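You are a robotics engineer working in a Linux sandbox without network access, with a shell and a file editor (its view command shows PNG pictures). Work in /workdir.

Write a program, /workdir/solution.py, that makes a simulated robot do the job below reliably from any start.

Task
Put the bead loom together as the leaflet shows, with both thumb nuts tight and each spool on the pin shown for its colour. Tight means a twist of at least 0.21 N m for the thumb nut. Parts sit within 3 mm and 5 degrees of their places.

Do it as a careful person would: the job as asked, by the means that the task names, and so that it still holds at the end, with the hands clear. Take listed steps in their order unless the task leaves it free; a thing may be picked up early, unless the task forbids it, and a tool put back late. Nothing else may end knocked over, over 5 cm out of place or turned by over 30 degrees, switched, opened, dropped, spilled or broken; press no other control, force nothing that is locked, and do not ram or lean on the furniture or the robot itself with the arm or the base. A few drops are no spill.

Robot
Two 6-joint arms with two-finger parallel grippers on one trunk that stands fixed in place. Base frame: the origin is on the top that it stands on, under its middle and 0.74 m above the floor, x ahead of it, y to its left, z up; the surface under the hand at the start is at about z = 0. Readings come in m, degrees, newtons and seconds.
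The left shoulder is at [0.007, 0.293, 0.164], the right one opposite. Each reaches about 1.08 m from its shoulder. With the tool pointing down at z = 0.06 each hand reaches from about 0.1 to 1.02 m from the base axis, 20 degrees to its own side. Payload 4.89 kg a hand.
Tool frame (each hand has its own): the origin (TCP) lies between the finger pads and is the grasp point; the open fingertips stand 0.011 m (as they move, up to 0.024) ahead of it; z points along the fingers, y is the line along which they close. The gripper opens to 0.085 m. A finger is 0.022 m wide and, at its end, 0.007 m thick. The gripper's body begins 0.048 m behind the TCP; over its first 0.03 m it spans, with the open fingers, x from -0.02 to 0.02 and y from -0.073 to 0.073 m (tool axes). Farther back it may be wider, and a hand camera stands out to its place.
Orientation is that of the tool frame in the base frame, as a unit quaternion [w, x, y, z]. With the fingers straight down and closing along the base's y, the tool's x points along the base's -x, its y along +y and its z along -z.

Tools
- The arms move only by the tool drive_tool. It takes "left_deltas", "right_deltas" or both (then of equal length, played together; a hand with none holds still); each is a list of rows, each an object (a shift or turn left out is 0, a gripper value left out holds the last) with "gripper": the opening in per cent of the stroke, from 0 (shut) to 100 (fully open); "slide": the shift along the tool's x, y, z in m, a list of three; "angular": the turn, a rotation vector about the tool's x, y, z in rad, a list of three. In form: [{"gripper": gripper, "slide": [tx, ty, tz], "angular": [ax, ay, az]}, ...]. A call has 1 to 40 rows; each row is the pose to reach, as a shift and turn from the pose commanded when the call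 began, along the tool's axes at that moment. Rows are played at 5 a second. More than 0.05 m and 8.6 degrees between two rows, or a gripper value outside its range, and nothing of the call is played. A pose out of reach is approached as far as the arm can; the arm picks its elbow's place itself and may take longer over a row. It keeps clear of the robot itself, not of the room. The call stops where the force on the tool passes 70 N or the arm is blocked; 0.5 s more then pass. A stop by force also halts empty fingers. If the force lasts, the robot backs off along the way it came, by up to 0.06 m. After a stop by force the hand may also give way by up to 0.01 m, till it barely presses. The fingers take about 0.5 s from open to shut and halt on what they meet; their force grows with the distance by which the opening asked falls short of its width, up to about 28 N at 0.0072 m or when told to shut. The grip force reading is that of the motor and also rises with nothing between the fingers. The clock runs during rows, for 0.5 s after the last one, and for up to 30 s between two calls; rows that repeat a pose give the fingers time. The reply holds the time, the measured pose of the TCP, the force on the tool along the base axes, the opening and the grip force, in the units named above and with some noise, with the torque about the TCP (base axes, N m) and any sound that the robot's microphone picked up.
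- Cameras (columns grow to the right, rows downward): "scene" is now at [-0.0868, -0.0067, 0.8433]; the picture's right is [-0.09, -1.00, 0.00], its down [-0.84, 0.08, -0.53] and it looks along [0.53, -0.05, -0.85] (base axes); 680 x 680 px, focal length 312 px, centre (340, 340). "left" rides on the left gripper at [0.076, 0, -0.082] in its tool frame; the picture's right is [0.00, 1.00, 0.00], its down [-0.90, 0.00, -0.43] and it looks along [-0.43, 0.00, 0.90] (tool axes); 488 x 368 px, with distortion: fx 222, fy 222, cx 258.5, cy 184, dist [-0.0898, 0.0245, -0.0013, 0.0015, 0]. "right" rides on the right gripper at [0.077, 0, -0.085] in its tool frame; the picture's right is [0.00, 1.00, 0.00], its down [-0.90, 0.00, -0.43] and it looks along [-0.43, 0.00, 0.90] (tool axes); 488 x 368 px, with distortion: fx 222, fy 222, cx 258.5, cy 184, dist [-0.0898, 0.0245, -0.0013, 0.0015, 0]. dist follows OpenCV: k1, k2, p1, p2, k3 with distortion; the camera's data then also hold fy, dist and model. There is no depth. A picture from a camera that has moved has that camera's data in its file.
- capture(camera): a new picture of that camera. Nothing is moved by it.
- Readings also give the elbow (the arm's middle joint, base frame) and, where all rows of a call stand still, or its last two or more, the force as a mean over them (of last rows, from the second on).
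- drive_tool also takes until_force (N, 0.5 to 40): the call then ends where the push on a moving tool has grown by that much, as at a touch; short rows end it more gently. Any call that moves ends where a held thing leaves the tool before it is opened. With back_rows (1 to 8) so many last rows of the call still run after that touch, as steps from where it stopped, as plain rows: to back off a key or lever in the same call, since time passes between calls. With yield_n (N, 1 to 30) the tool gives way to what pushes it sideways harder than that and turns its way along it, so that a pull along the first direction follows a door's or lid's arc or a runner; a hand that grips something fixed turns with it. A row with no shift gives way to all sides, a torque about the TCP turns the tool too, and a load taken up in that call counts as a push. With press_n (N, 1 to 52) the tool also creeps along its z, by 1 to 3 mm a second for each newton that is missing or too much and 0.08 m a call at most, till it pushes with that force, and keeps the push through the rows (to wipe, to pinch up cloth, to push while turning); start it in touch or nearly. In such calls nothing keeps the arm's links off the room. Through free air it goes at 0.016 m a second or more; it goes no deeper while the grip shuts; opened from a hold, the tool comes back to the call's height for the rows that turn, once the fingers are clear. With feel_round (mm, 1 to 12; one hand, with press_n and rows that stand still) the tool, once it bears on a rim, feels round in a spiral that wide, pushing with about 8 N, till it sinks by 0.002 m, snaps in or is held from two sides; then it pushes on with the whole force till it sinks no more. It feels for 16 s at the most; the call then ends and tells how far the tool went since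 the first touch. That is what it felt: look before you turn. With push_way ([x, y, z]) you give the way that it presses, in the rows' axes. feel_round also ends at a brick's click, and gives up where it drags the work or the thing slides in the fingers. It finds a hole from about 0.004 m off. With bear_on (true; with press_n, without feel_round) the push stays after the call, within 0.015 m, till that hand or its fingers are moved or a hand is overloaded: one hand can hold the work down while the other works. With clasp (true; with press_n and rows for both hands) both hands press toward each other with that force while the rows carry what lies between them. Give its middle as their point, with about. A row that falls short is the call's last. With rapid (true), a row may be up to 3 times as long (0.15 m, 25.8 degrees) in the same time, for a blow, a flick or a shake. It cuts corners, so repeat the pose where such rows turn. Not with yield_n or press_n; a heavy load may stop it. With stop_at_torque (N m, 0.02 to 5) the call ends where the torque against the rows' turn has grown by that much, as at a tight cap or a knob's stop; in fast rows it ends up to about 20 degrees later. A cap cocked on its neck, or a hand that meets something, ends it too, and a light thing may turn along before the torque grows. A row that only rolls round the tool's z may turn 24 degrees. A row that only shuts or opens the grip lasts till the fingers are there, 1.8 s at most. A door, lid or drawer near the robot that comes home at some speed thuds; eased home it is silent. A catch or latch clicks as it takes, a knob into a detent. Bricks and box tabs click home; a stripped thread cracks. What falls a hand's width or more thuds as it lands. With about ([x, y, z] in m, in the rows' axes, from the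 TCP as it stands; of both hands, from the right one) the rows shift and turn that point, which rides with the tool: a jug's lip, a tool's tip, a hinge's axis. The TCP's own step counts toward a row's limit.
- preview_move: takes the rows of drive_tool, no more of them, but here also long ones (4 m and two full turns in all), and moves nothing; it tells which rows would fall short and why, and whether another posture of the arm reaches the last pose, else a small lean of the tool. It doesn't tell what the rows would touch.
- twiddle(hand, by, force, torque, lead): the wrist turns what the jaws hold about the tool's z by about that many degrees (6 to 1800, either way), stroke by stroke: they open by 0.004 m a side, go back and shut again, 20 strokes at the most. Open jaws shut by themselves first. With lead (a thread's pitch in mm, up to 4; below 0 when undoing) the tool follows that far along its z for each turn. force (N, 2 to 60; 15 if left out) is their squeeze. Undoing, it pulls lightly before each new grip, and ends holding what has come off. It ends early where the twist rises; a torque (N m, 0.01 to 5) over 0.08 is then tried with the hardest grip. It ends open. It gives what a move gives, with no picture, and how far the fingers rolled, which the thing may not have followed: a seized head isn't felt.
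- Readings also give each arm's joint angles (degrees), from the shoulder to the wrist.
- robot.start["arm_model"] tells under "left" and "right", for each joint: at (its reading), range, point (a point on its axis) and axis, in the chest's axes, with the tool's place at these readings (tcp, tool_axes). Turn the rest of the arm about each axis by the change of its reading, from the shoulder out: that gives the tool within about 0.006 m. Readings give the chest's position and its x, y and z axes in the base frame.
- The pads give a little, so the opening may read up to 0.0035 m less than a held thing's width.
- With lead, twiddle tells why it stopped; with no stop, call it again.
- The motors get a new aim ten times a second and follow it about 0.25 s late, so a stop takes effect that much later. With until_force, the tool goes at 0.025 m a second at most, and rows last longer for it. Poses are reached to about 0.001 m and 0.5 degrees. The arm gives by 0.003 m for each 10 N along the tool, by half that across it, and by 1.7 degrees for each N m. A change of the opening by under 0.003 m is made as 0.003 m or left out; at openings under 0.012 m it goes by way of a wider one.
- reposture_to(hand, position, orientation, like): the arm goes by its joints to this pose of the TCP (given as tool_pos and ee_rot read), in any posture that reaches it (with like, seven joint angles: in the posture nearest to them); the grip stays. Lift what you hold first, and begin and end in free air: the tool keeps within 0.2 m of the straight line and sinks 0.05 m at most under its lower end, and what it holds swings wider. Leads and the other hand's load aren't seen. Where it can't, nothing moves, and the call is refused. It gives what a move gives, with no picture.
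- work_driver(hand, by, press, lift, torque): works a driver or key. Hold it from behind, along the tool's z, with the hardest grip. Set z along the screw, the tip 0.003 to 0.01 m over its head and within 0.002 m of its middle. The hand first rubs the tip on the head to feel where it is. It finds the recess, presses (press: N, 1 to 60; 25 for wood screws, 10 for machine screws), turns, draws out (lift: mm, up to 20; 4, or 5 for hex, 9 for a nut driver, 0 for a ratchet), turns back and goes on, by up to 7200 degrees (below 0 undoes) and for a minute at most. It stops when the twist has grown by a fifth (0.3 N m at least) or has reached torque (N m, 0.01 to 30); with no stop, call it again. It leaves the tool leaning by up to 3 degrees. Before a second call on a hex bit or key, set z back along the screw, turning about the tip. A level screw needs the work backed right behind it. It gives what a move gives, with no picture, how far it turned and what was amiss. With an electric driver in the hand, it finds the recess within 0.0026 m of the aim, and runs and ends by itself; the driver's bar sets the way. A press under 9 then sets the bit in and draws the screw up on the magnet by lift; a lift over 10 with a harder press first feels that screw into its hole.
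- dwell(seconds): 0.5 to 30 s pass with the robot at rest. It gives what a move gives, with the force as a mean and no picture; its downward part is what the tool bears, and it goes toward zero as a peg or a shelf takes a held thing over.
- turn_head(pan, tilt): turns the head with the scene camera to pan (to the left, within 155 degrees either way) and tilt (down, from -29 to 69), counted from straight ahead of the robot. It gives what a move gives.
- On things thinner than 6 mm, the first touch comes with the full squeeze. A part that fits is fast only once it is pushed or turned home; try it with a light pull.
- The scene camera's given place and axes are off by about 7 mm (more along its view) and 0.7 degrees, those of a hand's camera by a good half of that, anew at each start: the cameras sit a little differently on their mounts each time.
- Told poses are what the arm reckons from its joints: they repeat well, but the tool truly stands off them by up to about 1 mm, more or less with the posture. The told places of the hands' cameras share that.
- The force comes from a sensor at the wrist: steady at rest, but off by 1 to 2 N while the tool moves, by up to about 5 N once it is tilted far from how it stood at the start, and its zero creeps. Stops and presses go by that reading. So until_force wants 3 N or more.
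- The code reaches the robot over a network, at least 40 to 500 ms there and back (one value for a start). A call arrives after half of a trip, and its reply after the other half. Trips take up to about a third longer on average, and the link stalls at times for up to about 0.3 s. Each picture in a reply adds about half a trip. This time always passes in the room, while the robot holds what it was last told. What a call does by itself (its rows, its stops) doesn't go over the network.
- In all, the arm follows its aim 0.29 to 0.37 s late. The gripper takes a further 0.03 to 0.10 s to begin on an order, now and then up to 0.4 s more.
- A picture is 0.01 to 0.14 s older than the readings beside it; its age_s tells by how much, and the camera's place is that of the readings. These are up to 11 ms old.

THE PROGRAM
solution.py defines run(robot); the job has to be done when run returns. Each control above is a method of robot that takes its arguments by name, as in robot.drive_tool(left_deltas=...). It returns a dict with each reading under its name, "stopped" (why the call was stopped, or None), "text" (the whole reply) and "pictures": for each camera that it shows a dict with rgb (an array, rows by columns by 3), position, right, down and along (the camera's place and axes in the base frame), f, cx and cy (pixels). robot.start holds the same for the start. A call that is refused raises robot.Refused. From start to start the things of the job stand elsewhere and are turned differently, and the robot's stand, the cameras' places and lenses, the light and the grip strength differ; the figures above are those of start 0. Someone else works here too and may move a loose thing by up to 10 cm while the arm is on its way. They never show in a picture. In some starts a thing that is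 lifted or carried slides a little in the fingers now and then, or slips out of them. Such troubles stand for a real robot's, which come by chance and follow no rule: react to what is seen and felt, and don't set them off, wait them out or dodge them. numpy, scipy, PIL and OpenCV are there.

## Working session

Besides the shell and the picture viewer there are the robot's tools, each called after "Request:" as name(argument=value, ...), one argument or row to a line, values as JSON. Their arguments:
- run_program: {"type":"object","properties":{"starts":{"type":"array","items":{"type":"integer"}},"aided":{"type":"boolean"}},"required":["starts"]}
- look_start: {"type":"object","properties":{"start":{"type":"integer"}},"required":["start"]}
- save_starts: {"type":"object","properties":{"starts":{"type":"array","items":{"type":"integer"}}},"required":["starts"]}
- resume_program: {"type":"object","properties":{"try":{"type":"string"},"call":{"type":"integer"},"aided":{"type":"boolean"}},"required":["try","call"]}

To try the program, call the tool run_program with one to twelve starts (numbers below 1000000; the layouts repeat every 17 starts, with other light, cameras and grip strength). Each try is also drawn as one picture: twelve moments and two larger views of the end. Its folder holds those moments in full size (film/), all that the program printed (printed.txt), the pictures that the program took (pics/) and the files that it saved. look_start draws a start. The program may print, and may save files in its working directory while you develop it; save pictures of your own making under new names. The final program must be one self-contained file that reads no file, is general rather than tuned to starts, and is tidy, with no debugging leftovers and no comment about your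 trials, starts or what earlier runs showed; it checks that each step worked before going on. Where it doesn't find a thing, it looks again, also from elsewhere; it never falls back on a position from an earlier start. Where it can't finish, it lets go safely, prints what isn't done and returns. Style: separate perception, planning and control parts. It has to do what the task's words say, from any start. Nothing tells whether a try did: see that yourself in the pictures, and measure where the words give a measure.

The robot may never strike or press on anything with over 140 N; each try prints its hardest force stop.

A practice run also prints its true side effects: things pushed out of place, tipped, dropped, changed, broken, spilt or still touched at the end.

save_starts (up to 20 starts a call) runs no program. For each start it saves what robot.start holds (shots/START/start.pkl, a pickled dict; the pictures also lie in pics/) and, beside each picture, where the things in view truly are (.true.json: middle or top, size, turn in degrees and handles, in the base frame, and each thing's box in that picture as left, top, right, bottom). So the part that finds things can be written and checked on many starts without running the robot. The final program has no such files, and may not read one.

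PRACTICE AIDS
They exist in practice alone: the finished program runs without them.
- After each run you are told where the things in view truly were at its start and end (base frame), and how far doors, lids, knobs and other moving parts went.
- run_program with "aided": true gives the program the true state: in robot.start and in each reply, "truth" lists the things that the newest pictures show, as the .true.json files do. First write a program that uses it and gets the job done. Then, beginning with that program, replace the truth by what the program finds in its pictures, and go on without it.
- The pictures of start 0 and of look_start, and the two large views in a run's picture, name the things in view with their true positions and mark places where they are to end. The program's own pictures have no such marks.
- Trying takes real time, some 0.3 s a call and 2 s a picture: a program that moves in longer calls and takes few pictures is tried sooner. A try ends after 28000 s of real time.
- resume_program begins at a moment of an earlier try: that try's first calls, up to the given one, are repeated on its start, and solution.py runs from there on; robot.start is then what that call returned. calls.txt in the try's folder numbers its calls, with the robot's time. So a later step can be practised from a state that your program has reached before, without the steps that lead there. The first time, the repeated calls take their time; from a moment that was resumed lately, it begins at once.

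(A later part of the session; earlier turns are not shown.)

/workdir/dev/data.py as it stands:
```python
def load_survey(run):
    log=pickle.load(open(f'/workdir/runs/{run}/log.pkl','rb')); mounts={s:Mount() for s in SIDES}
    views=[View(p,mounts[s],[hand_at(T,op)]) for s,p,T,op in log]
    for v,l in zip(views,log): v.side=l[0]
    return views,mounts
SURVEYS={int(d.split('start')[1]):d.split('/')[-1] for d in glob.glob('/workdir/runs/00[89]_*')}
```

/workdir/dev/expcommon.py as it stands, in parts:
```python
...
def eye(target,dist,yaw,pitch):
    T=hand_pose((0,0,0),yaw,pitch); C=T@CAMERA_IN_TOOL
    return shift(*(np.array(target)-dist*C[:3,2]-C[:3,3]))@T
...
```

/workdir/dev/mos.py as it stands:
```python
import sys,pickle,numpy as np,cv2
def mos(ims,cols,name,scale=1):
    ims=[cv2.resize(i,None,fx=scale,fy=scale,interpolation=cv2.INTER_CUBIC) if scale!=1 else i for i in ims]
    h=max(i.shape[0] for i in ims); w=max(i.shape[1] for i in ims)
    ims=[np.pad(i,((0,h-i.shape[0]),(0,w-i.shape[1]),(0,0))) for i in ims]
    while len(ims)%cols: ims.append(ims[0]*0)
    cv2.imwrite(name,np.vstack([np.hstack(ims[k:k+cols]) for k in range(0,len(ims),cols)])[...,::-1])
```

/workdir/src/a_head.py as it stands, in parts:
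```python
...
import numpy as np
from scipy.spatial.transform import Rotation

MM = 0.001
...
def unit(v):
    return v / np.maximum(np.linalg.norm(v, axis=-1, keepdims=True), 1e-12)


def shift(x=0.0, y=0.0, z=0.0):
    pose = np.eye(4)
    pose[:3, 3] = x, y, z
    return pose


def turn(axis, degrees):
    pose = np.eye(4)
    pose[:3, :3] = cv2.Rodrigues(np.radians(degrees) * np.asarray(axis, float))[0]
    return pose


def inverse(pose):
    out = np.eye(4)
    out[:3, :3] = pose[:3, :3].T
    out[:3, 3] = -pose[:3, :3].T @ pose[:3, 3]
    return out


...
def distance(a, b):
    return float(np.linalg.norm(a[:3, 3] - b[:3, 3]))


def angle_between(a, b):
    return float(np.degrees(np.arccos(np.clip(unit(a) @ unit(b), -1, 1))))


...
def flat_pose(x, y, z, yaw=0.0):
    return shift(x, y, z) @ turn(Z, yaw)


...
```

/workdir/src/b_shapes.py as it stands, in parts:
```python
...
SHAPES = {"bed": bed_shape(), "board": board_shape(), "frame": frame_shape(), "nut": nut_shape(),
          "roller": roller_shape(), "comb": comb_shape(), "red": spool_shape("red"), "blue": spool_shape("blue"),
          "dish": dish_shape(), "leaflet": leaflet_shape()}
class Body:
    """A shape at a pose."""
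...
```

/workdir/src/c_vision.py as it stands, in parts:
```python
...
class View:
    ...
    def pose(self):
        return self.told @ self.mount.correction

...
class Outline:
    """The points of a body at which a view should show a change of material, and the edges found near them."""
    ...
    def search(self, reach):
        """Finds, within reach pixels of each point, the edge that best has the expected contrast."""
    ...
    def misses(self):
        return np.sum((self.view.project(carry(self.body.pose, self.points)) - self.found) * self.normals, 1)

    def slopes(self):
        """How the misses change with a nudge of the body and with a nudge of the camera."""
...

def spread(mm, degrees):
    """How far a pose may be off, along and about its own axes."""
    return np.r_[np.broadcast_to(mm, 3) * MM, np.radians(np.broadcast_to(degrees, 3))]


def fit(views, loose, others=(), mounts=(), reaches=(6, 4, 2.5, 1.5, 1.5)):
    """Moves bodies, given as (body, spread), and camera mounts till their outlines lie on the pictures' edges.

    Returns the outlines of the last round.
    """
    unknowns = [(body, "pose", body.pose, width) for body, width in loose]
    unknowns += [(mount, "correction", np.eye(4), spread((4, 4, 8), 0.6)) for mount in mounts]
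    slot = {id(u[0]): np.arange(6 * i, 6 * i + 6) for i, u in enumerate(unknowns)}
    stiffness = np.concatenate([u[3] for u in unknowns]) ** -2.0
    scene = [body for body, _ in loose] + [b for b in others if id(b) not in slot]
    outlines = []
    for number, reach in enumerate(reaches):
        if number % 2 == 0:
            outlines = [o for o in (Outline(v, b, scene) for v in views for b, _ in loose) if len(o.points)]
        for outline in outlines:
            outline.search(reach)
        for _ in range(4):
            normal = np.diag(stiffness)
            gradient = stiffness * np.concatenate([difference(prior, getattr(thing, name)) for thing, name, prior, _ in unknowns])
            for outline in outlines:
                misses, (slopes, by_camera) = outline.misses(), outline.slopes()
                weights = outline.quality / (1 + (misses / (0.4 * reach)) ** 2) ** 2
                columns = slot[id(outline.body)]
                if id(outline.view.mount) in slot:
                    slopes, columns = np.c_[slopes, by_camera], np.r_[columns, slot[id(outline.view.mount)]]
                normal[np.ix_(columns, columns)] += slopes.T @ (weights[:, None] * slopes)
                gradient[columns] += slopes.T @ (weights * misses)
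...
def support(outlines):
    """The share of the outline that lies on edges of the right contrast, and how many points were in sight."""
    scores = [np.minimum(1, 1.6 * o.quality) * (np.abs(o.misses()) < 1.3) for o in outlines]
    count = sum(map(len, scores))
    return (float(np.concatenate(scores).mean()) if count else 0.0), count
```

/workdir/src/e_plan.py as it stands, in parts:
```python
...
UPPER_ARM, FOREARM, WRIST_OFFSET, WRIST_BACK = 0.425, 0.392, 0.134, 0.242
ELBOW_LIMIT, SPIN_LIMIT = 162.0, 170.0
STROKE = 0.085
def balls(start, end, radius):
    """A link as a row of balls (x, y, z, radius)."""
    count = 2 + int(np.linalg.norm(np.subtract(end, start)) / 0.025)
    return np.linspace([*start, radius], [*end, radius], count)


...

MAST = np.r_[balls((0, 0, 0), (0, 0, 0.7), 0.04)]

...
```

View /workdir/pics/sv.png

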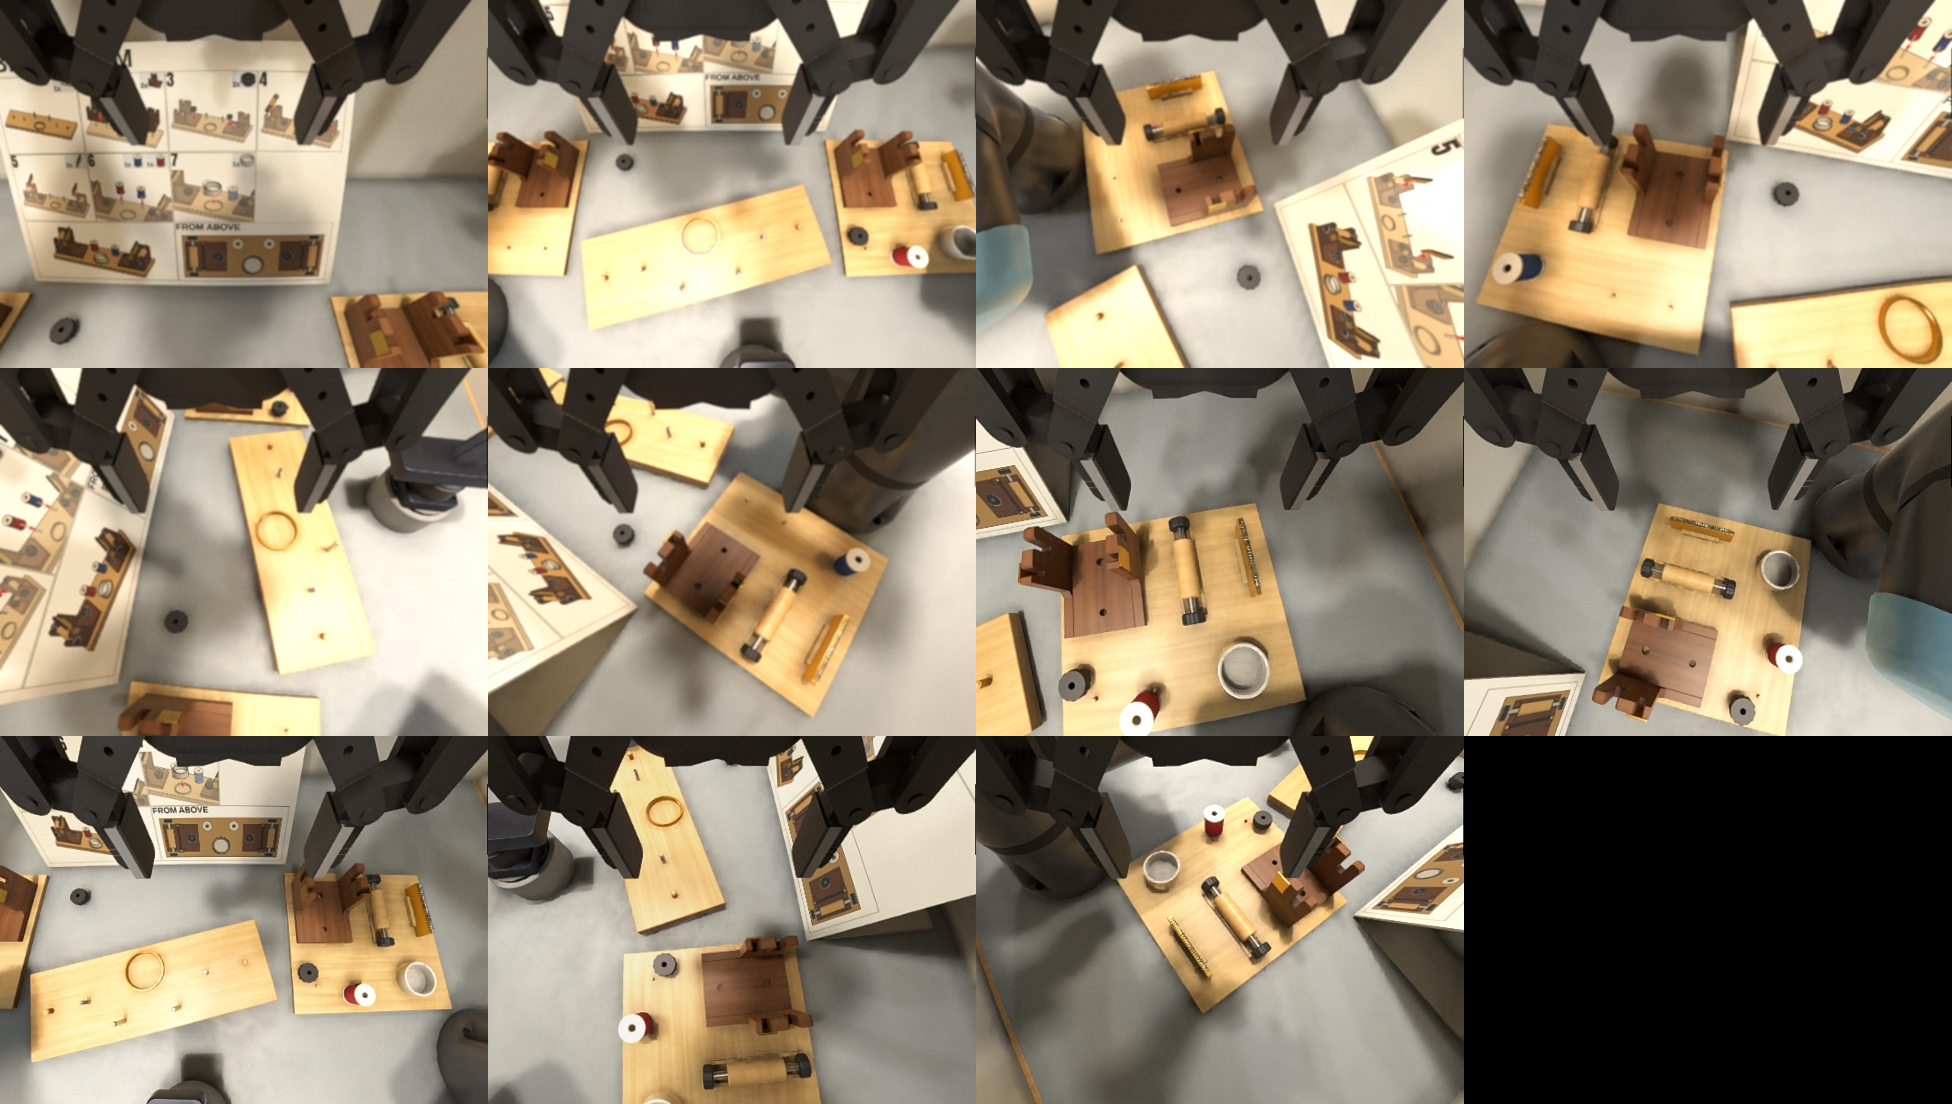

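View /workdir/pics/sv2.png

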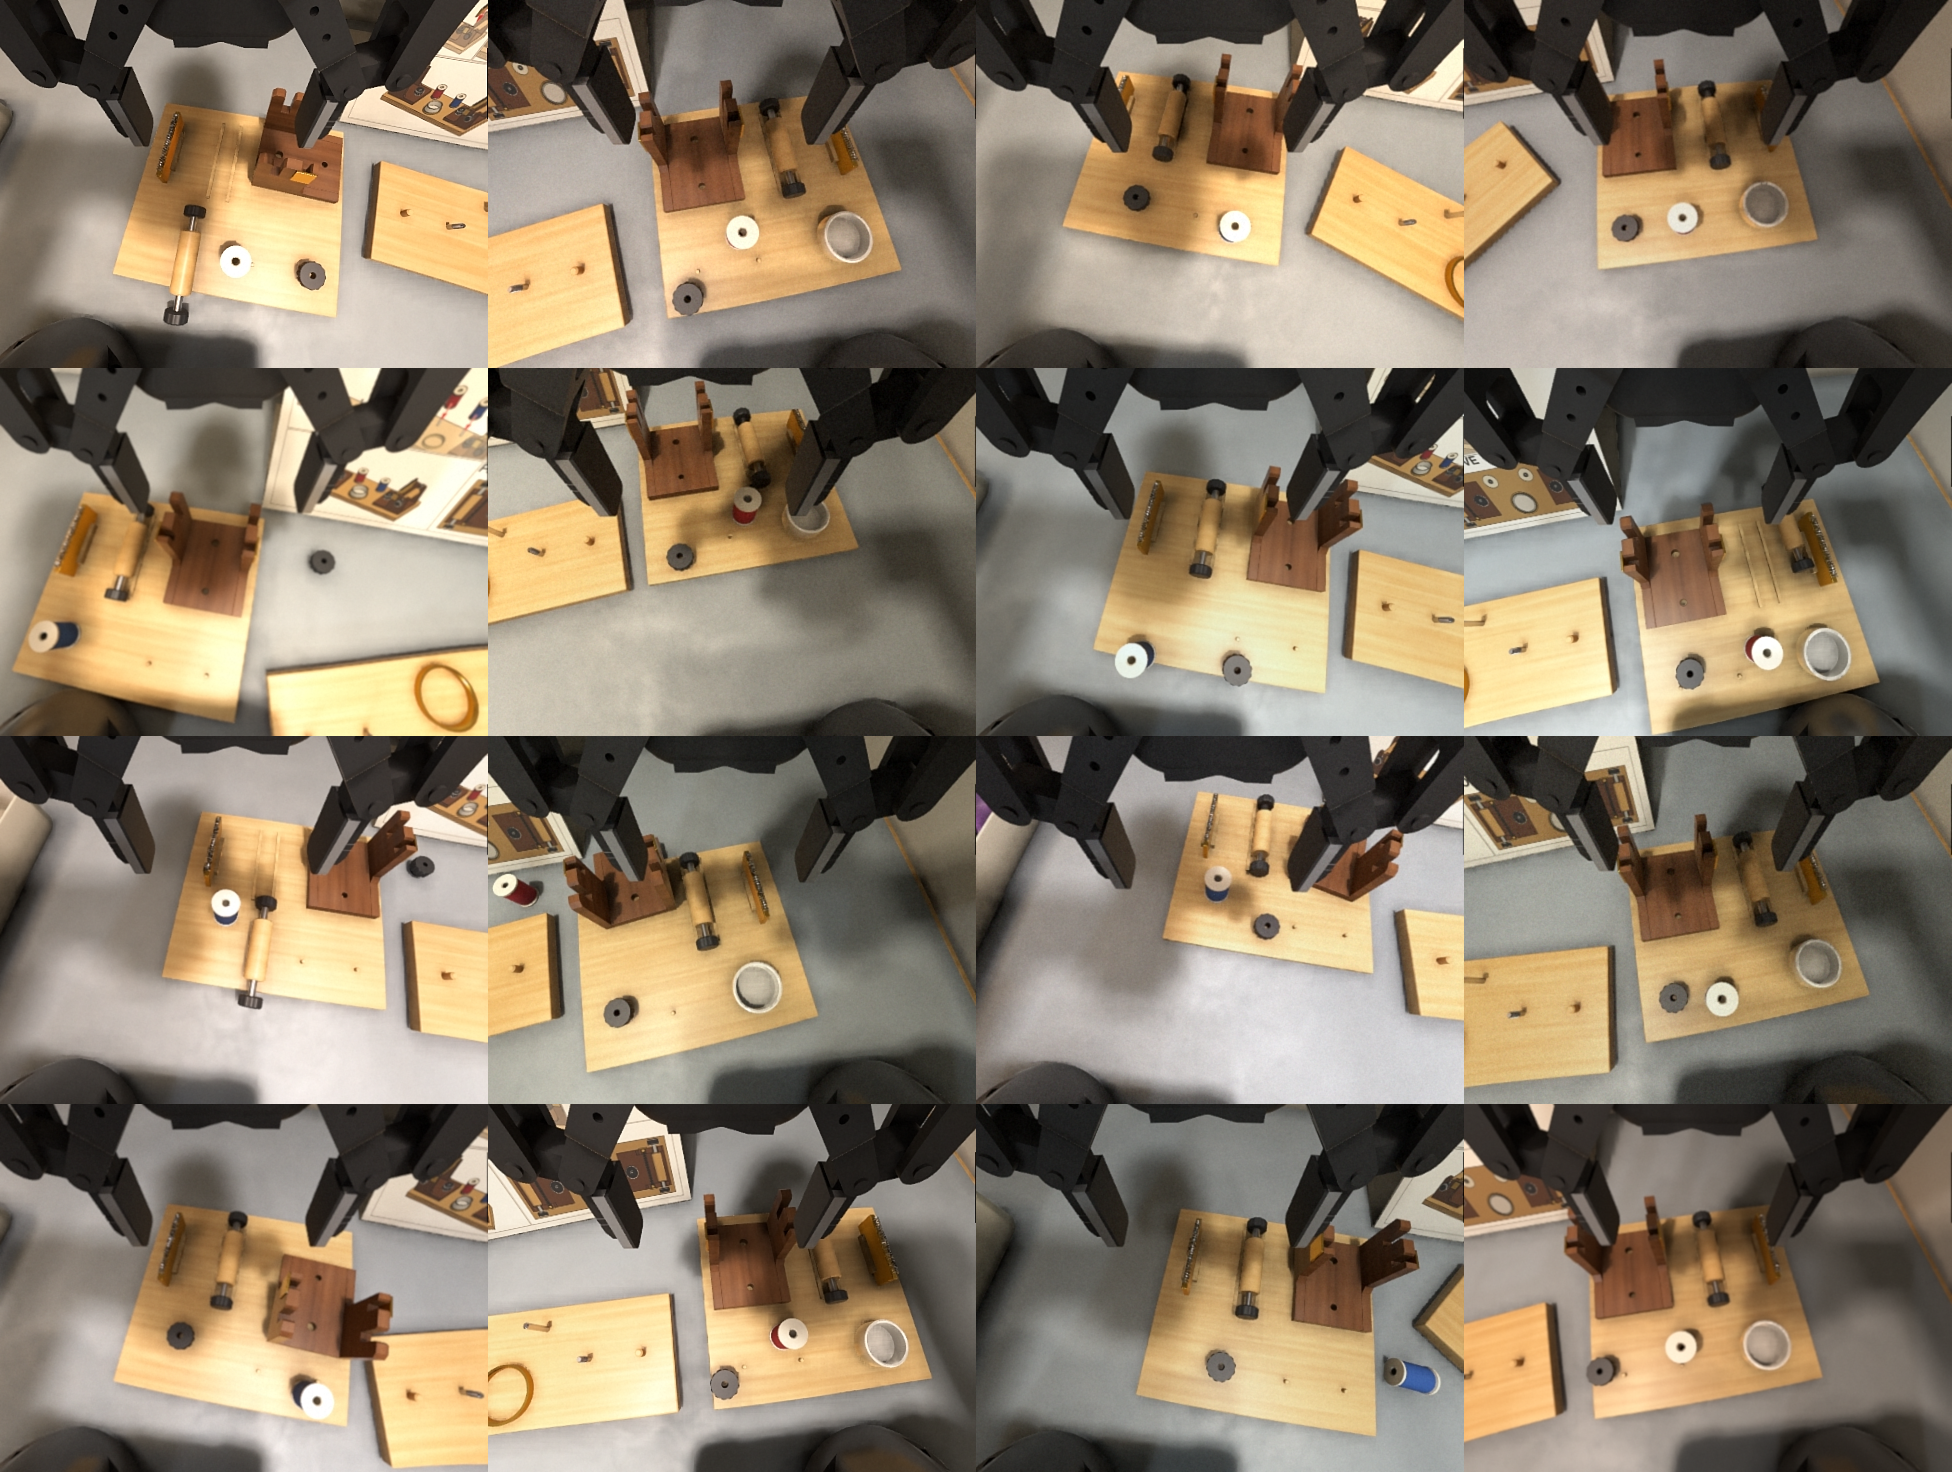

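```bash
cd /workdir; python3 - <<'EOF'
p='/workdir/src/c_vision.py'; s=open(p).read()
a=s.index('def spread('); b=s.index('    slot = {')
s=s[:a]+'''def spread(mm, degrees):
    """How far a pose may be off, along and about three axes."""
    return np.r_[np.broadcast_to(mm, 3) * MM, np.radians(np.broadcast_to(degrees, 3))]


def loosened(body, widths, pivot=None):
    """A body with the weight of its present pose in a fit; widths is a spread in the axes of pivot, else of the base."""
    relative = inverse(shift(*body.middle) if pivot is None else pivot) @ body.pose
    rotation = relative[:3, :3]
    change = np.block([[rotation, np.cross(relative[:3, 3], rotation.T).T], [np.zeros((3, 3)), rotation]]) / widths[:, None]
    return body, change.T @ change


def fit(views, loose, others=(), mounts=(), reaches=(6, 4, 2.5, 1.5, 1.5)):
    """Moves loosened bodies and camera mounts till the bodies' outlines lie on the pictures' edges.

    Returns the outlines of the last round.
    """
    unknowns = [(body, "pose", body.pose, weight) for body, weight in loose]
    unknowns += [(mount, "correction", np.eye(4), np.diag(spread((4, 4, 8), 0.6) ** -2)) for mount in mounts]
'''+s[b:]
s=s.replace("    stiffness = np.concatenate([u[3] for u in unknowns]) ** -2.0\n","    stiffness = block_diag(*(u[3] for u in unknowns))\n")
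s=s.replace("normal = np.diag(stiffness)\n","normal = stiffness.copy()\n").replace("gradient = stiffness * np","gradient = stiffness @ np")
open(p,'w').write(s)
p='/workdir/src/a_head.py'; s=open(p).read()
s=s.replace("from scipy.spatial","from scipy.linalg import block_diag\nfrom scipy.spatial")
open(p,'w').write(s)
p='/workdir/src/e_plan.py'; s=open(p).read()
s=s.replace("162.0, 170.0","159.0, 170.0").replace("MAST = np.r_[balls((0, 0, 0), (0, 0, 0.7), 0.04)]","MAST = np.r_[balls((0, 0, 0), (0, 0, 0.12), 0.05), balls((-0.04, 0, 0.15), (-0.07, 0, 0.7), 0.03)]")
open(p,'w').write(s)
EOF
cat >> dev/data.py <<'EOF'
def truth_body(t,side_colour=None):
    c=np.array(t['centre']); n=t['name']; yaw=t['yaw']; z0=t['foot_top_z'][0]
    if n=='loom bed': return Body('bed',flat_pose(c[0],c[1],0,yaw))
    if n=='parts board': return Body('board',flat_pose(c[0],c[1],0,yaw))
    if n=='leaflet': return Body('leaflet',flat_pose(c[0],c[1],0,yaw+90)@shift(-.0965)) if c[2]<.3 else None
    if n=='end frame': return Body('frame',flat_pose(c[0],c[1],c[2]-.035,yaw))
    if n=='warp roller': return Body('roller',flat_pose(*c,yaw))
    if n=='spring comb': return Body('comb',flat_pose(c[0],c[1],c[2]-.016,yaw))
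    if n=='bead dish': return Body('dish',flat_pose(c[0],c[1],c[2]-.01,yaw))
    if n=='thumb nut': return Body('nut',flat_pose(*c,0)@turn(X,t['tilt'])@shift(0,0,-.008))
    if n=='thread spool': return Body('blue' if c[1]>0 else 'red',flat_pose(*c,0)@turn(Y,0 if t['tilt']<45 else 90)@turn(X,0 if t['tilt']<45 else 90)@turn(Y,0 if t['tilt']<45 else 0))
def layout_truth(s):
    out=[]
    for f in glob.glob(f'/workdir/shots/{s}/pics/*.true.json')+glob.glob(f'/workdir/shots/{s+17}/pics/*.true.json')+glob.glob(f'/workdir/shots/{s+34}/pics/*.true.json'):
        d=json.load(open(f))
        for t in (d if isinstance(d,list) else d['things']):
            if not any(u['name']==t['name'] and np.linalg.norm(np.subtract(u['centre'],t['centre']))<.01 for u in out): out.append(t)
    out+=EXTRA.get(s,[])
    return [b for b in map(truth_body,out) if b]
def _t(n,c,yaw=0): return dict(name=n,centre=c,yaw=yaw,tilt=0,foot_top_z=[0,0])
EXTRA={0:[_t('thread spool',[.223,-.335,.027]),_t('bead dish',[.213,-.393,.019])],4:[_t('thread spool',[.184,.46,.027])],6:[_t('thread spool',[.226,-.353,.027]),_t('bead dish',[.229,-.422,.019])],
 8:[_t('thumb nut',[.25,-.305,.017])],11:[_t('thread spool',[.215,-.318,.027]),_t('bead dish',[.229,-.422,.019])]}
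BOARDS={0:(.295,.29,-90),7:(.245,.29,-90),12:(.295,.29,-90),15:(.295,.24,-90),6:(.295,.29,-90),9:(.295,.39,-90),10:(.393,.238,-89),14:(.295,.24,-90),16:(.295,.34,-90),13:(.295,.29,-90)}
for _s,_b in BOARDS.items(): EXTRA.setdefault(_s,[]).append(_t('parts board',[_b[0],_b[1],.009],_b[2]))
def dedupe(bs):
    out=[]
    for b in bs:
        if not any(o.kind==b.kind and distance(o.pose,b.pose)<.01 for o in out): out.append(b)
    return out
EOF
cat > /tmp/t4.py <<'EOF'
exec(open('/workdir/dev/lib.py').read()); exec(open('/workdir/dev/data.py').read())
out={}
for s in sorted(SURVEYS):
    V,M=load_survey(SURVEYS[s]); B=dedupe(layout_truth(s)); T0=[b.pose for b in B]
    if s==15:
        b=[b for b in B if b.kind=='blue'][0]; b.pose=flat_pose(.247,.086,.0135,-6)@turn(X,90)
    t=time.time()
    big=[b for b in B if b.kind in('bed','board','frame')]
    fit(V,[loosened(b,spread((2,2,.1),(.05,.05,1))) for b in big],B,list(M.values()),reaches=(12,10,6,4,2.5,2))
    o=fit(V,[loosened(b,spread((2,2,.1),(.05,.05,1)) if b.kind in('bed','board') else spread(3,3)) for b in B],B,list(M.values()),reaches=(4,2.5,1.5,1.5))
    print(s,len(B),'%.1fs'%(time.time()-t),' '.join('%s(%.1f %.1f %.1f|%.1f)%.2f'%(b.kind[:3],*(1000*(b.pose[:3,3]-T[:3,3])),angle_between(b.pose[:3,2],T[:3,2]),support([x for x in o if x.body is b])[0]) for b,T in sorted(zip(B,T0),key=lambda x:x[0].kind) if b.kind!='board'))
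    out[s]=([(b.kind,b.pose) for b in B],{k:m.correction for k,m in M.items()})
pickle.dump(out,open('dev/gt.pkl','wb'))
EOF
python3 /tmp/t4.py
```

```text
0 15 2.7s bed(0.1 -0.1 -0.3|0.1)0.65 blu(0.4 0.8 2.3|2.7)0.81 com(0.4 0.7 0.2|0.9)0.78 com(0.4 -0.3 0.2|1.1)0.65 dis(0.2 0.1 1.2|0.2)0.70 fra(0.7 0.1 1.1|0.1)0.84 fra(0.3 -0.1 0.9|0.3)0.85 lea(0.4 -0.2 6.0|0.2)0.89 nut(0.3 0.2 0.4|0.4)0.52 nut(0.3 0.1 0.2|0.5)0.87 red(0.3 -0.4 1.5|1.8)0.90 rol(0.3 0.3 0.6|0.9)0.73 rol(0.6 -0.4 0.1|1.3)0.54
1 15 2.5s bed(0.5 -1.0 -0.3|0.0)0.63 blu(0.4 0.4 0.9|0.3)0.82 com(1.4 1.7 -0.5|2.8)0.58 com(0.4 -1.6 -0.1|1.1)0.73 dis(-0.1 -0.7 1.2|1.0)0.58 fra(0.5 -0.2 0.9|0.4)0.86 fra(0.1 -0.6 1.6|0.3)0.86 lea(0.1 -0.8 6.5|2.5)0.83 nut(0.5 -0.1 -0.1|0.4)0.75 nut(0.2 -0.7 0.8|0.5)0.86 red(0.6 -1.3 1.7|2.3)0.94 rol(0.8 -0.2 -0.4|1.5)0.53 rol(0.4 -0.5 1.1|0.7)0.54
2 15 2.5s bed(0.1 0.1 -0.3|0.0)0.64 blu(0.4 1.1 1.8|3.3)0.85 com(1.0 1.9 -0.6|1.3)0.77 com(0.2 1.9 1.8|1.6)0.63 dis(0.6 0.7 1.8|1.8)0.72 fra(0.5 0.9 0.8|0.4)0.87 fra(0.6 1.2 2.1|0.3)0.82 lea(1.0 1.1 6.5|0.3)0.93 nut(0.3 0.8 -0.1|0.4)0.89 nut(0.8 1.1 0.7|0.6)0.86 red(0.8 0.5 1.6|1.4)0.89 rol(0.2 1.1 0.1|0.9)0.52 rol(0.8 1.5 1.3|1.5)0.50
3 15 2.6s bed(0.7 1.1 -0.2|0.1)0.59 blu(0.5 0.8 1.3|0.7)0.72 com(0.3 1.1 0.5|1.5)0.68 com(0.9 -0.0 -0.4|0.8)0.67 dis(0.3 0.3 1.5|1.6)0.60 fra(1.0 0.3 1.1|0.4)0.86 fra(0.4 1.0 0.9|0.4)0.80 lea(-0.4 0.2 7.5|2.6)0.83 nut(0.6 0.9 0.3|1.3)0.75 nut(0.6 0.1 -0.3|0.9)0.77 red(1.6 0.1 1.5|2.7)0.87 rol(0.5 0.4 0.0|0.5)0.66 rol(0.7 0.1 -0.4|0.5)0.50
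4 15 2.6s bed(-0.1 0.7 -0.2|0.0)0.48 blu(1.1 1.4 2.1|1.3)0.88 com(1.4 2.2 0.2|2.1)0.65 com(0.6 -0.2 -0.4|0.4)0.73 dis(0.5 0.6 1.5|0.2)0.63 fra(1.1 1.4 0.8|0.3)0.81 fra(0.5 0.3 1.2|0.3)0.78 lea(0.4 -0.2 6.6|0.6)0.84 nut(1.6 0.7 -0.5|1.6)0.97 nut(0.7 0.3 0.8|0.2)0.68 red(0.9 0.3 1.8|1.0)0.84 rol(1.3 1.9 -0.5|0.2)0.58 rol(0.7 0.2 -0.2|0.6)0.56
5 15 2.9s bed(-0.5 0.3 -0.2|0.1)0.68 blu(-0.2 -0.3 1.2|1.8)0.90 com(-1.1 0.2 0.8|0.8)0.78 com(0.0 -0.6 -0.0|1.9)0.75 dis(0.1 -0.3 1.1|1.6)0.66 fra(-0.7 -0.1 0.3|0.5)0.90 fra(0.2 -0.2 1.0|0.5)0.84 lea(-1.0 -0.1 7.1|0.5)0.93 nut(-0.6 0.1 -0.4|0.8)0.75 nut(0.2 -0.1 -0.3|1.1)0.86 red(-0.2 0.0 1.1|1.8)0.92 rol(-0.7 0.2 0.1|0.8)0.57 rol(0.5 0.3 1.2|1.2)0.61
6 15 2.8s bed(-1.2 -0.5 -0.3|0.1)0.60 blu(-0.6 -0.3 1.9|1.1)0.89 com(-0.6 0.3 0.8|2.3)0.70 com(-0.3 -0.9 -0.2|0.7)0.73 dis(-0.6 -0.2 1.5|0.6)0.65 fra(-0.8 0.1 1.1|0.4)0.86 fra(-0.6 -0.6 1.2|0.4)0.81 lea(-0.7 -1.0 5.9|0.1)0.92 nut(-0.6 -0.1 0.4|1.1)0.75 nut(-0.5 -0.2 0.4|0.6)0.86 red(-0.8 -0.5 1.8|2.6)0.91 rol(-0.6 -0.3 0.7|2.0)0.58 rol(-0.5 -0.5 0.3|1.5)0.52
7 15 2.7s bed(0.6 -1.3 -0.3|0.1)0.60 blu(1.3 -0.7 1.4|0.2)0.83 com(0.6 0.4 0.1|3.4)0.76 com(0.4 -0.8 2.5|2.4)0.81 dis(0.2 -0.7 1.5|0.2)0.57 fra(0.7 -1.3 1.4|0.3)0.81 fra(0.1 -0.9 2.0|0.5)0.82 lea(0.4 -1.7 6.7|0.0)0.84 nut(0.8 -0.7 0.1|1.0)0.72 nut(0.3 -1.2 0.8|1.5)0.86 red(0.2 -0.8 2.5|1.7)0.94 rol(1.1 -1.3 0.8|0.8)0.67 rol(-0.1 -1.5 1.8|1.2)0.63
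8 15 2.8s bed(0.7 0.5 -0.2|0.1)0.49 blu(1.4 0.8 2.2|3.3)0.86 com(0.6 1.2 0.8|0.9)0.69 com(1.9 -0.3 0.2|0.1)0.70 dis(1.5 -0.2 0.7|1.3)0.69 fra(0.9 0.9 0.9|0.2)0.86 fra(1.6 -0.0 0.9|0.4)0.84 lea(0.8 -0.2 7.6|2.5)0.76 nut(1.1 0.5 -0.0|0.6)0.96 nut(1.5 0.1 0.3|0.4)0.80 red(1.8 -0.7 1.1|3.4)0.97 rol(1.1 0.5 0.8|0.1)0.61 rol(1.5 0.4 0.3|1.6)0.61
9 15 2.8s bed(0.8 -0.5 -0.3|0.1)0.68 blu(0.6 -0.4 2.2|1.9)0.86 com(0.7 1.9 -0.1|4.7)0.76 com(1.3 -1.4 0.7|1.6)0.76 dis(1.3 -1.4 1.4|2.2)0.72 fra(0.7 -0.2 0.8|0.4)0.84 fra(1.1 -0.4 1.2|0.3)0.78 lea(1.2 -0.6 5.7|0.5)0.92 nut(0.6 -0.5 0.3|0.6)0.91 nut(1.4 -1.0 -0.0|1.4)0.79 red(1.5 -0.6 1.9|1.1)0.92 rol(0.7 -0.3 0.4|1.9)0.65 rol(1.3 -0.8 -0.0|1.1)0.54
10 15 2.7s bed(0.2 -0.5 -0.1|0.1)0.73 blu(1.6 -0.5 0.8|1.7)0.92 com(1.4 0.4 -0.4|1.4)0.76 com(1.3 -1.1 -0.2|1.6)0.57 dis(0.9 -0.8 1.4|0.6)0.58 fra(1.7 -0.1 0.4|0.2)0.81 fra(1.0 -0.8 1.3|0.4)0.87 lea(0.2 -0.7 6.7|0.8)0.96 nut(0.3 -0.3 -0.3|0.4)0.85 nut(1.0 -0.8 0.2|0.4)0.89 red(1.0 -1.0 2.1|3.8)0.97 rol(1.4 0.3 -1.2|0.8)0.58 rol(0.6 -0.9 1.0|1.3)0.57
11 15 2.8s bed(0.7 -0.3 -0.4|0.0)0.65 blu(0.8 0.1 1.3|0.5)0.94 com(0.6 0.3 0.6|1.5)0.72 com(0.9 -1.3 0.2|1.8)0.68 dis(0.4 -0.4 1.4|0.9)0.61 fra(0.9 -0.2 1.0|0.2)0.84 fra(0.6 -0.4 1.3|0.5)0.83 lea(0.8 -0.0 6.3|0.1)0.89 nut(0.6 -0.1 0.3|1.0)0.76 nut(0.4 -0.5 0.5|1.0)0.87 red(0.6 -0.3 2.3|0.6)0.93 rol(-0.1 -0.1 0.6|0.7)0.61 rol(0.7 -0.5 0.6|1.4)0.51
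12 15 2.8s bed(-0.0 -0.6 -0.3|0.0)0.69 blu(-0.1 0.1 2.2|3.1)0.70 com(1.0 1.2 -0.4|2.0)0.55 com(0.3 -1.7 -0.2|2.2)0.75 dis(-0.1 -0.6 1.2|0.4)0.60 fra(0.4 -0.2 1.3|0.2)0.79 fra(0.1 -0.8 1.2|0.5)0.84 lea(0.2 -1.8 6.9|2.5)0.81 nut(0.1 0.1 -0.4|0.7)0.92 nut(-0.2 1.9 -0.0|1.1)0.57 red(0.2 -0.6 2.0|2.0)0.94 rol(-0.2 0.0 0.3|1.0)0.48 rol(0.4 -0.8 0.6|1.4)0.56
14 15 2.8s bed(0.5 0.4 -0.3|0.1)0.57 blu(0.7 1.2 2.1|2.7)0.53 com(0.5 1.6 0.4|1.4)0.62 com(1.4 0.0 0.1|0.4)0.76 dis(0.4 0.2 0.6|1.0)0.59 fra(0.2 1.0 0.8|0.2)0.81 fra(0.3 0.2 1.2|0.3)0.87 lea(0.9 1.2 6.5|0.3)0.88 nut(0.3 1.1 -0.1|1.2)0.61 nut(0.8 0.8 0.8|0.7)0.86 red(0.4 -0.5 1.3|1.5)0.96 rol(0.5 0.8 0.7|0.9)0.53 rol(0.7 0.4 0.1|0.2)0.61
15 15 2.9s bed(0.4 -0.6 -0.2|0.1)0.62 blu(0.9 0.1 1.7|6.3)0.66 com(0.6 0.1 -0.4|0.6)0.72 com(0.8 -0.2 1.8|0.9)0.76 dis(0.5 -0.6 1.8|0.6)0.55 fra(0.5 -0.3 0.6|0.3)0.80 fra(0.7 -0.6 1.5|0.2)0.85 lea(-0.1 -0.7 7.0|3.0)0.82 nut(0.5 -0.2 -0.5|0.6)0.85 nut(0.7 -0.7 1.1|0.4)0.85 red(0.8 -0.8 2.3|1.9)0.97 rol(0.8 -0.3 -0.2|0.5)0.63 rol(1.0 -0.4 1.5|0.9)0.58
16 15 3.1s bed(-1.1 0.5 -0.3|0.0)0.63 blu(-0.5 0.9 1.7|1.8)0.85 com(-0.1 1.8 -0.1|1.4)0.52 com(0.0 -1.3 -0.2|2.5)0.60 dis(-0.9 1.0 2.4|1.5)0.65 fra(-0.4 1.0 0.8|0.5)0.81 fra(-0.8 0.5 1.4|0.5)0.79 lea(-0.0 -0.6 5.7|0.2)0.89 nut(-0.5 0.9 -0.6|0.5)0.83 nut(-0.6 0.6 0.9|0.5)0.88 red(-0.6 0.5 2.1|2.8)0.87 rol(0.2 1.1 -0.3|1.4)0.45 rol(-0.4 0.9 0.3|1.6)0.53
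```

```bash
cd /workdir; cat >> dev/data.py <<'EOF'
def load_gt(s):
    V,M=load_survey(SURVEYS[s]); bs,ms=pickle.load(open('/workdir/dev/gt.pkl','rb'))[s]
    for k in M: M[k].correction=ms[k]
    return V,M,[Body(k,T) for k,T in bs]
def edge_report(outlines,kind,minn=60):
    """per-edge offsets (mm, body axes) that would cancel the misses"""
    sh=SHAPES[kind]; P=sh.edge_points; T=sh.edge_tangents
    brk=np.r_[0,np.cumsum((np.linalg.norm(np.diff(P,axis=0),axis=1)>sh.spacing*MM*2.2)|(np.sum(T[1:]*T[:-1],1)<.8))]
    from scipy.spatial import cKDTree
    tree=cKDTree(P); acc={}
    for o in outlines:
        if o.body.kind!=kind: continue
        d,i=tree.query(o.points); m=o.misses(); J=o.slopes()[0][:,:3]*MM; w=o.quality/(1+(m/.8)**2)**2
        for k in range(len(m)):
            if o.quality[k]<.3: continue
            if d[k]<1e-6:
                e=brk[i[k]]; pts=P[brk==e]; t=T[brk==e]
                if np.abs(t@t[0]).min()<.9:
                    c=pts.mean(0); ax=unit(np.cross(t[0],t[2])); ax*=np.sign(ax.sum()); row=[J[k]@unit(o.points[k]-c),J[k]@ax,0]; key=('rim',*np.round(c/MM,1),round(np.linalg.norm(pts[0]-c)/MM,1))
                else: row=J[k]; key=('edge',*np.round(pts.mean(0)/MM,1),'xyz'[np.argmax(np.abs(t[0]))])
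            else:
                rs=sh.round_sides; q=o.points[k]-rs[:,:3]; j=np.argmin(np.abs(np.linalg.norm(q,axis=1)-rs[:,6])+np.abs(np.sum(q*rs[:,3:6],1)))
                row=[J[k]@unit(q[j]),0,0]; key=('side',round(rs[j,6]/MM,1))
            acc.setdefault(key,[]).append((*row,m[k],w[k]))
    for key in sorted(acc,key=str):
        a=np.array(acc[key])
        if len(a)<minn: continue
        A=a[:,:3]; x=-np.linalg.solve(A.T@(a[:,4:]*A)+3*np.eye(3),A.T@(a[:,4]*a[:,3]))
        print('  ',kind,' '.join(str(k) for k in key),len(a),np.round(x,2))
EOF
cat > /tmp/t5.py <<'EOF'
exec(open('/workdir/dev/lib.py').read()); exec(open('/workdir/dev/data.py').read())
allo=[]
for s in sorted(SURVEYS):
    V,M,B=load_gt(s); os_=[Outline(v,b,B) for v in V for b in B if b.kind!='leaflet']; os_=[o for o in os_ if len(o.points)]
    res=[]
    for g in (1,1.6,2.2):
        r={}
        for v in V:
            if not hasattr(v,'raw'): v.raw=v.image
            v.image=(255*(v.raw/255)**g).astype(np.float32)
        for o in os_:
            o.search(2); m=o.misses(); ok=(o.quality>.4)&(np.abs(m)<1.5)
            r.setdefault((o.view.side,o.body.kind in('bed','board')),[]).append((m*np.sign(o.contrast[:,0]))[ok])
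        res.append(' '.join('%.2f/%.2f'%(np.concatenate(r[k]).mean(),np.concatenate(r[k]).std()) for k in sorted(r)))
    print(s,' | '.join(res))
EOF
python3 /tmp/t5.py
```

```text
0 0.06/0.45 -0.24/0.42 0.08/0.49 -0.20/0.39 | -0.01/0.47 -0.25/0.41 -0.00/0.49 -0.22/0.38 | -0.06/0.48 -0.30/0.38 -0.09/0.47 -0.24/0.37
1 0.10/0.49 -0.12/0.37 0.08/0.48 -0.15/0.42 | -0.01/0.49 -0.17/0.36 -0.01/0.49 -0.18/0.39 | -0.09/0.49 -0.25/0.33 -0.07/0.49 -0.22/0.36
2 0.14/0.45 -0.26/0.50 0.09/0.53 -0.06/0.49 | 0.04/0.47 -0.30/0.50 0.03/0.52 -0.12/0.47 | -0.03/0.48 -0.36/0.49 -0.02/0.50 -0.21/0.47
3 0.17/0.47 -0.24/0.50 0.13/0.51 -0.21/0.46 | 0.03/0.50 -0.25/0.49 0.05/0.50 -0.24/0.45 | -0.08/0.51 -0.26/0.50 -0.04/0.48 -0.26/0.42
4 0.09/0.49 -0.04/0.42 0.02/0.53 -0.17/0.39 | -0.06/0.51 -0.08/0.45 -0.06/0.52 -0.19/0.39 | -0.18/0.51 -0.13/0.47 -0.11/0.53 -0.24/0.36
5 0.06/0.48 -0.24/0.46 0.13/0.46 -0.25/0.52 | -0.05/0.48 -0.27/0.47 0.04/0.48 -0.29/0.51 | -0.13/0.48 -0.34/0.48 -0.04/0.50 -0.31/0.49
6 0.06/0.47 -0.23/0.42 0.10/0.48 -0.15/0.46 | -0.01/0.47 -0.26/0.40 -0.01/0.49 -0.22/0.46 | -0.07/0.46 -0.31/0.38 -0.12/0.45 -0.29/0.41
7 0.03/0.50 -0.20/0.40 0.07/0.48 -0.15/0.43 | -0.03/0.51 -0.22/0.39 -0.02/0.48 -0.18/0.43 | -0.08/0.51 -0.24/0.37 -0.09/0.46 -0.23/0.40
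8 0.10/0.48 -0.11/0.39 0.07/0.43 -0.15/0.50 | -0.00/0.48 -0.14/0.38 -0.00/0.43 -0.18/0.50 | -0.08/0.47 -0.17/0.39 -0.07/0.44 -0.20/0.48
9 0.07/0.45 -0.23/0.47 -0.00/0.47 -0.10/0.39 | -0.02/0.47 -0.28/0.46 -0.06/0.46 -0.15/0.37 | -0.08/0.50 -0.34/0.44 -0.11/0.46 -0.21/0.32
10 0.05/0.46 -0.18/0.39 0.11/0.44 -0.21/0.48 | -0.03/0.47 -0.21/0.40 0.02/0.45 -0.28/0.47 | -0.11/0.47 -0.25/0.40 -0.07/0.46 -0.32/0.48
11 0.09/0.47 -0.21/0.36 0.10/0.50 -0.17/0.39 | -0.02/0.48 -0.25/0.34 -0.01/0.49 -0.22/0.37 | -0.07/0.47 -0.31/0.32 -0.10/0.48 -0.29/0.35
12 0.09/0.50 -0.16/0.36 0.11/0.50 -0.19/0.41 | -0.02/0.52 -0.20/0.33 0.01/0.49 -0.23/0.41 | -0.11/0.53 -0.26/0.32 -0.08/0.48 -0.27/0.39
14 0.07/0.54 -0.17/0.46 0.07/0.46 -0.17/0.51 | -0.05/0.52 -0.23/0.45 -0.03/0.46 -0.21/0.51 | -0.13/0.51 -0.28/0.46 -0.10/0.47 -0.26/0.48
15 -0.03/0.51 -0.25/0.45 0.05/0.46 -0.23/0.53 | -0.11/0.49 -0.27/0.43 -0.04/0.47 -0.27/0.51 | -0.17/0.49 -0.34/0.40 -0.09/0.48 -0.34/0.47
16 0.22/0.48 -0.14/0.40 0.16/0.52 -0.12/0.38 | 0.03/0.50 -0.18/0.38 0.04/0.50 -0.19/0.36 | -0.08/0.51 -0.25/0.39 -0.05/0.47 -0.26/0.35
```

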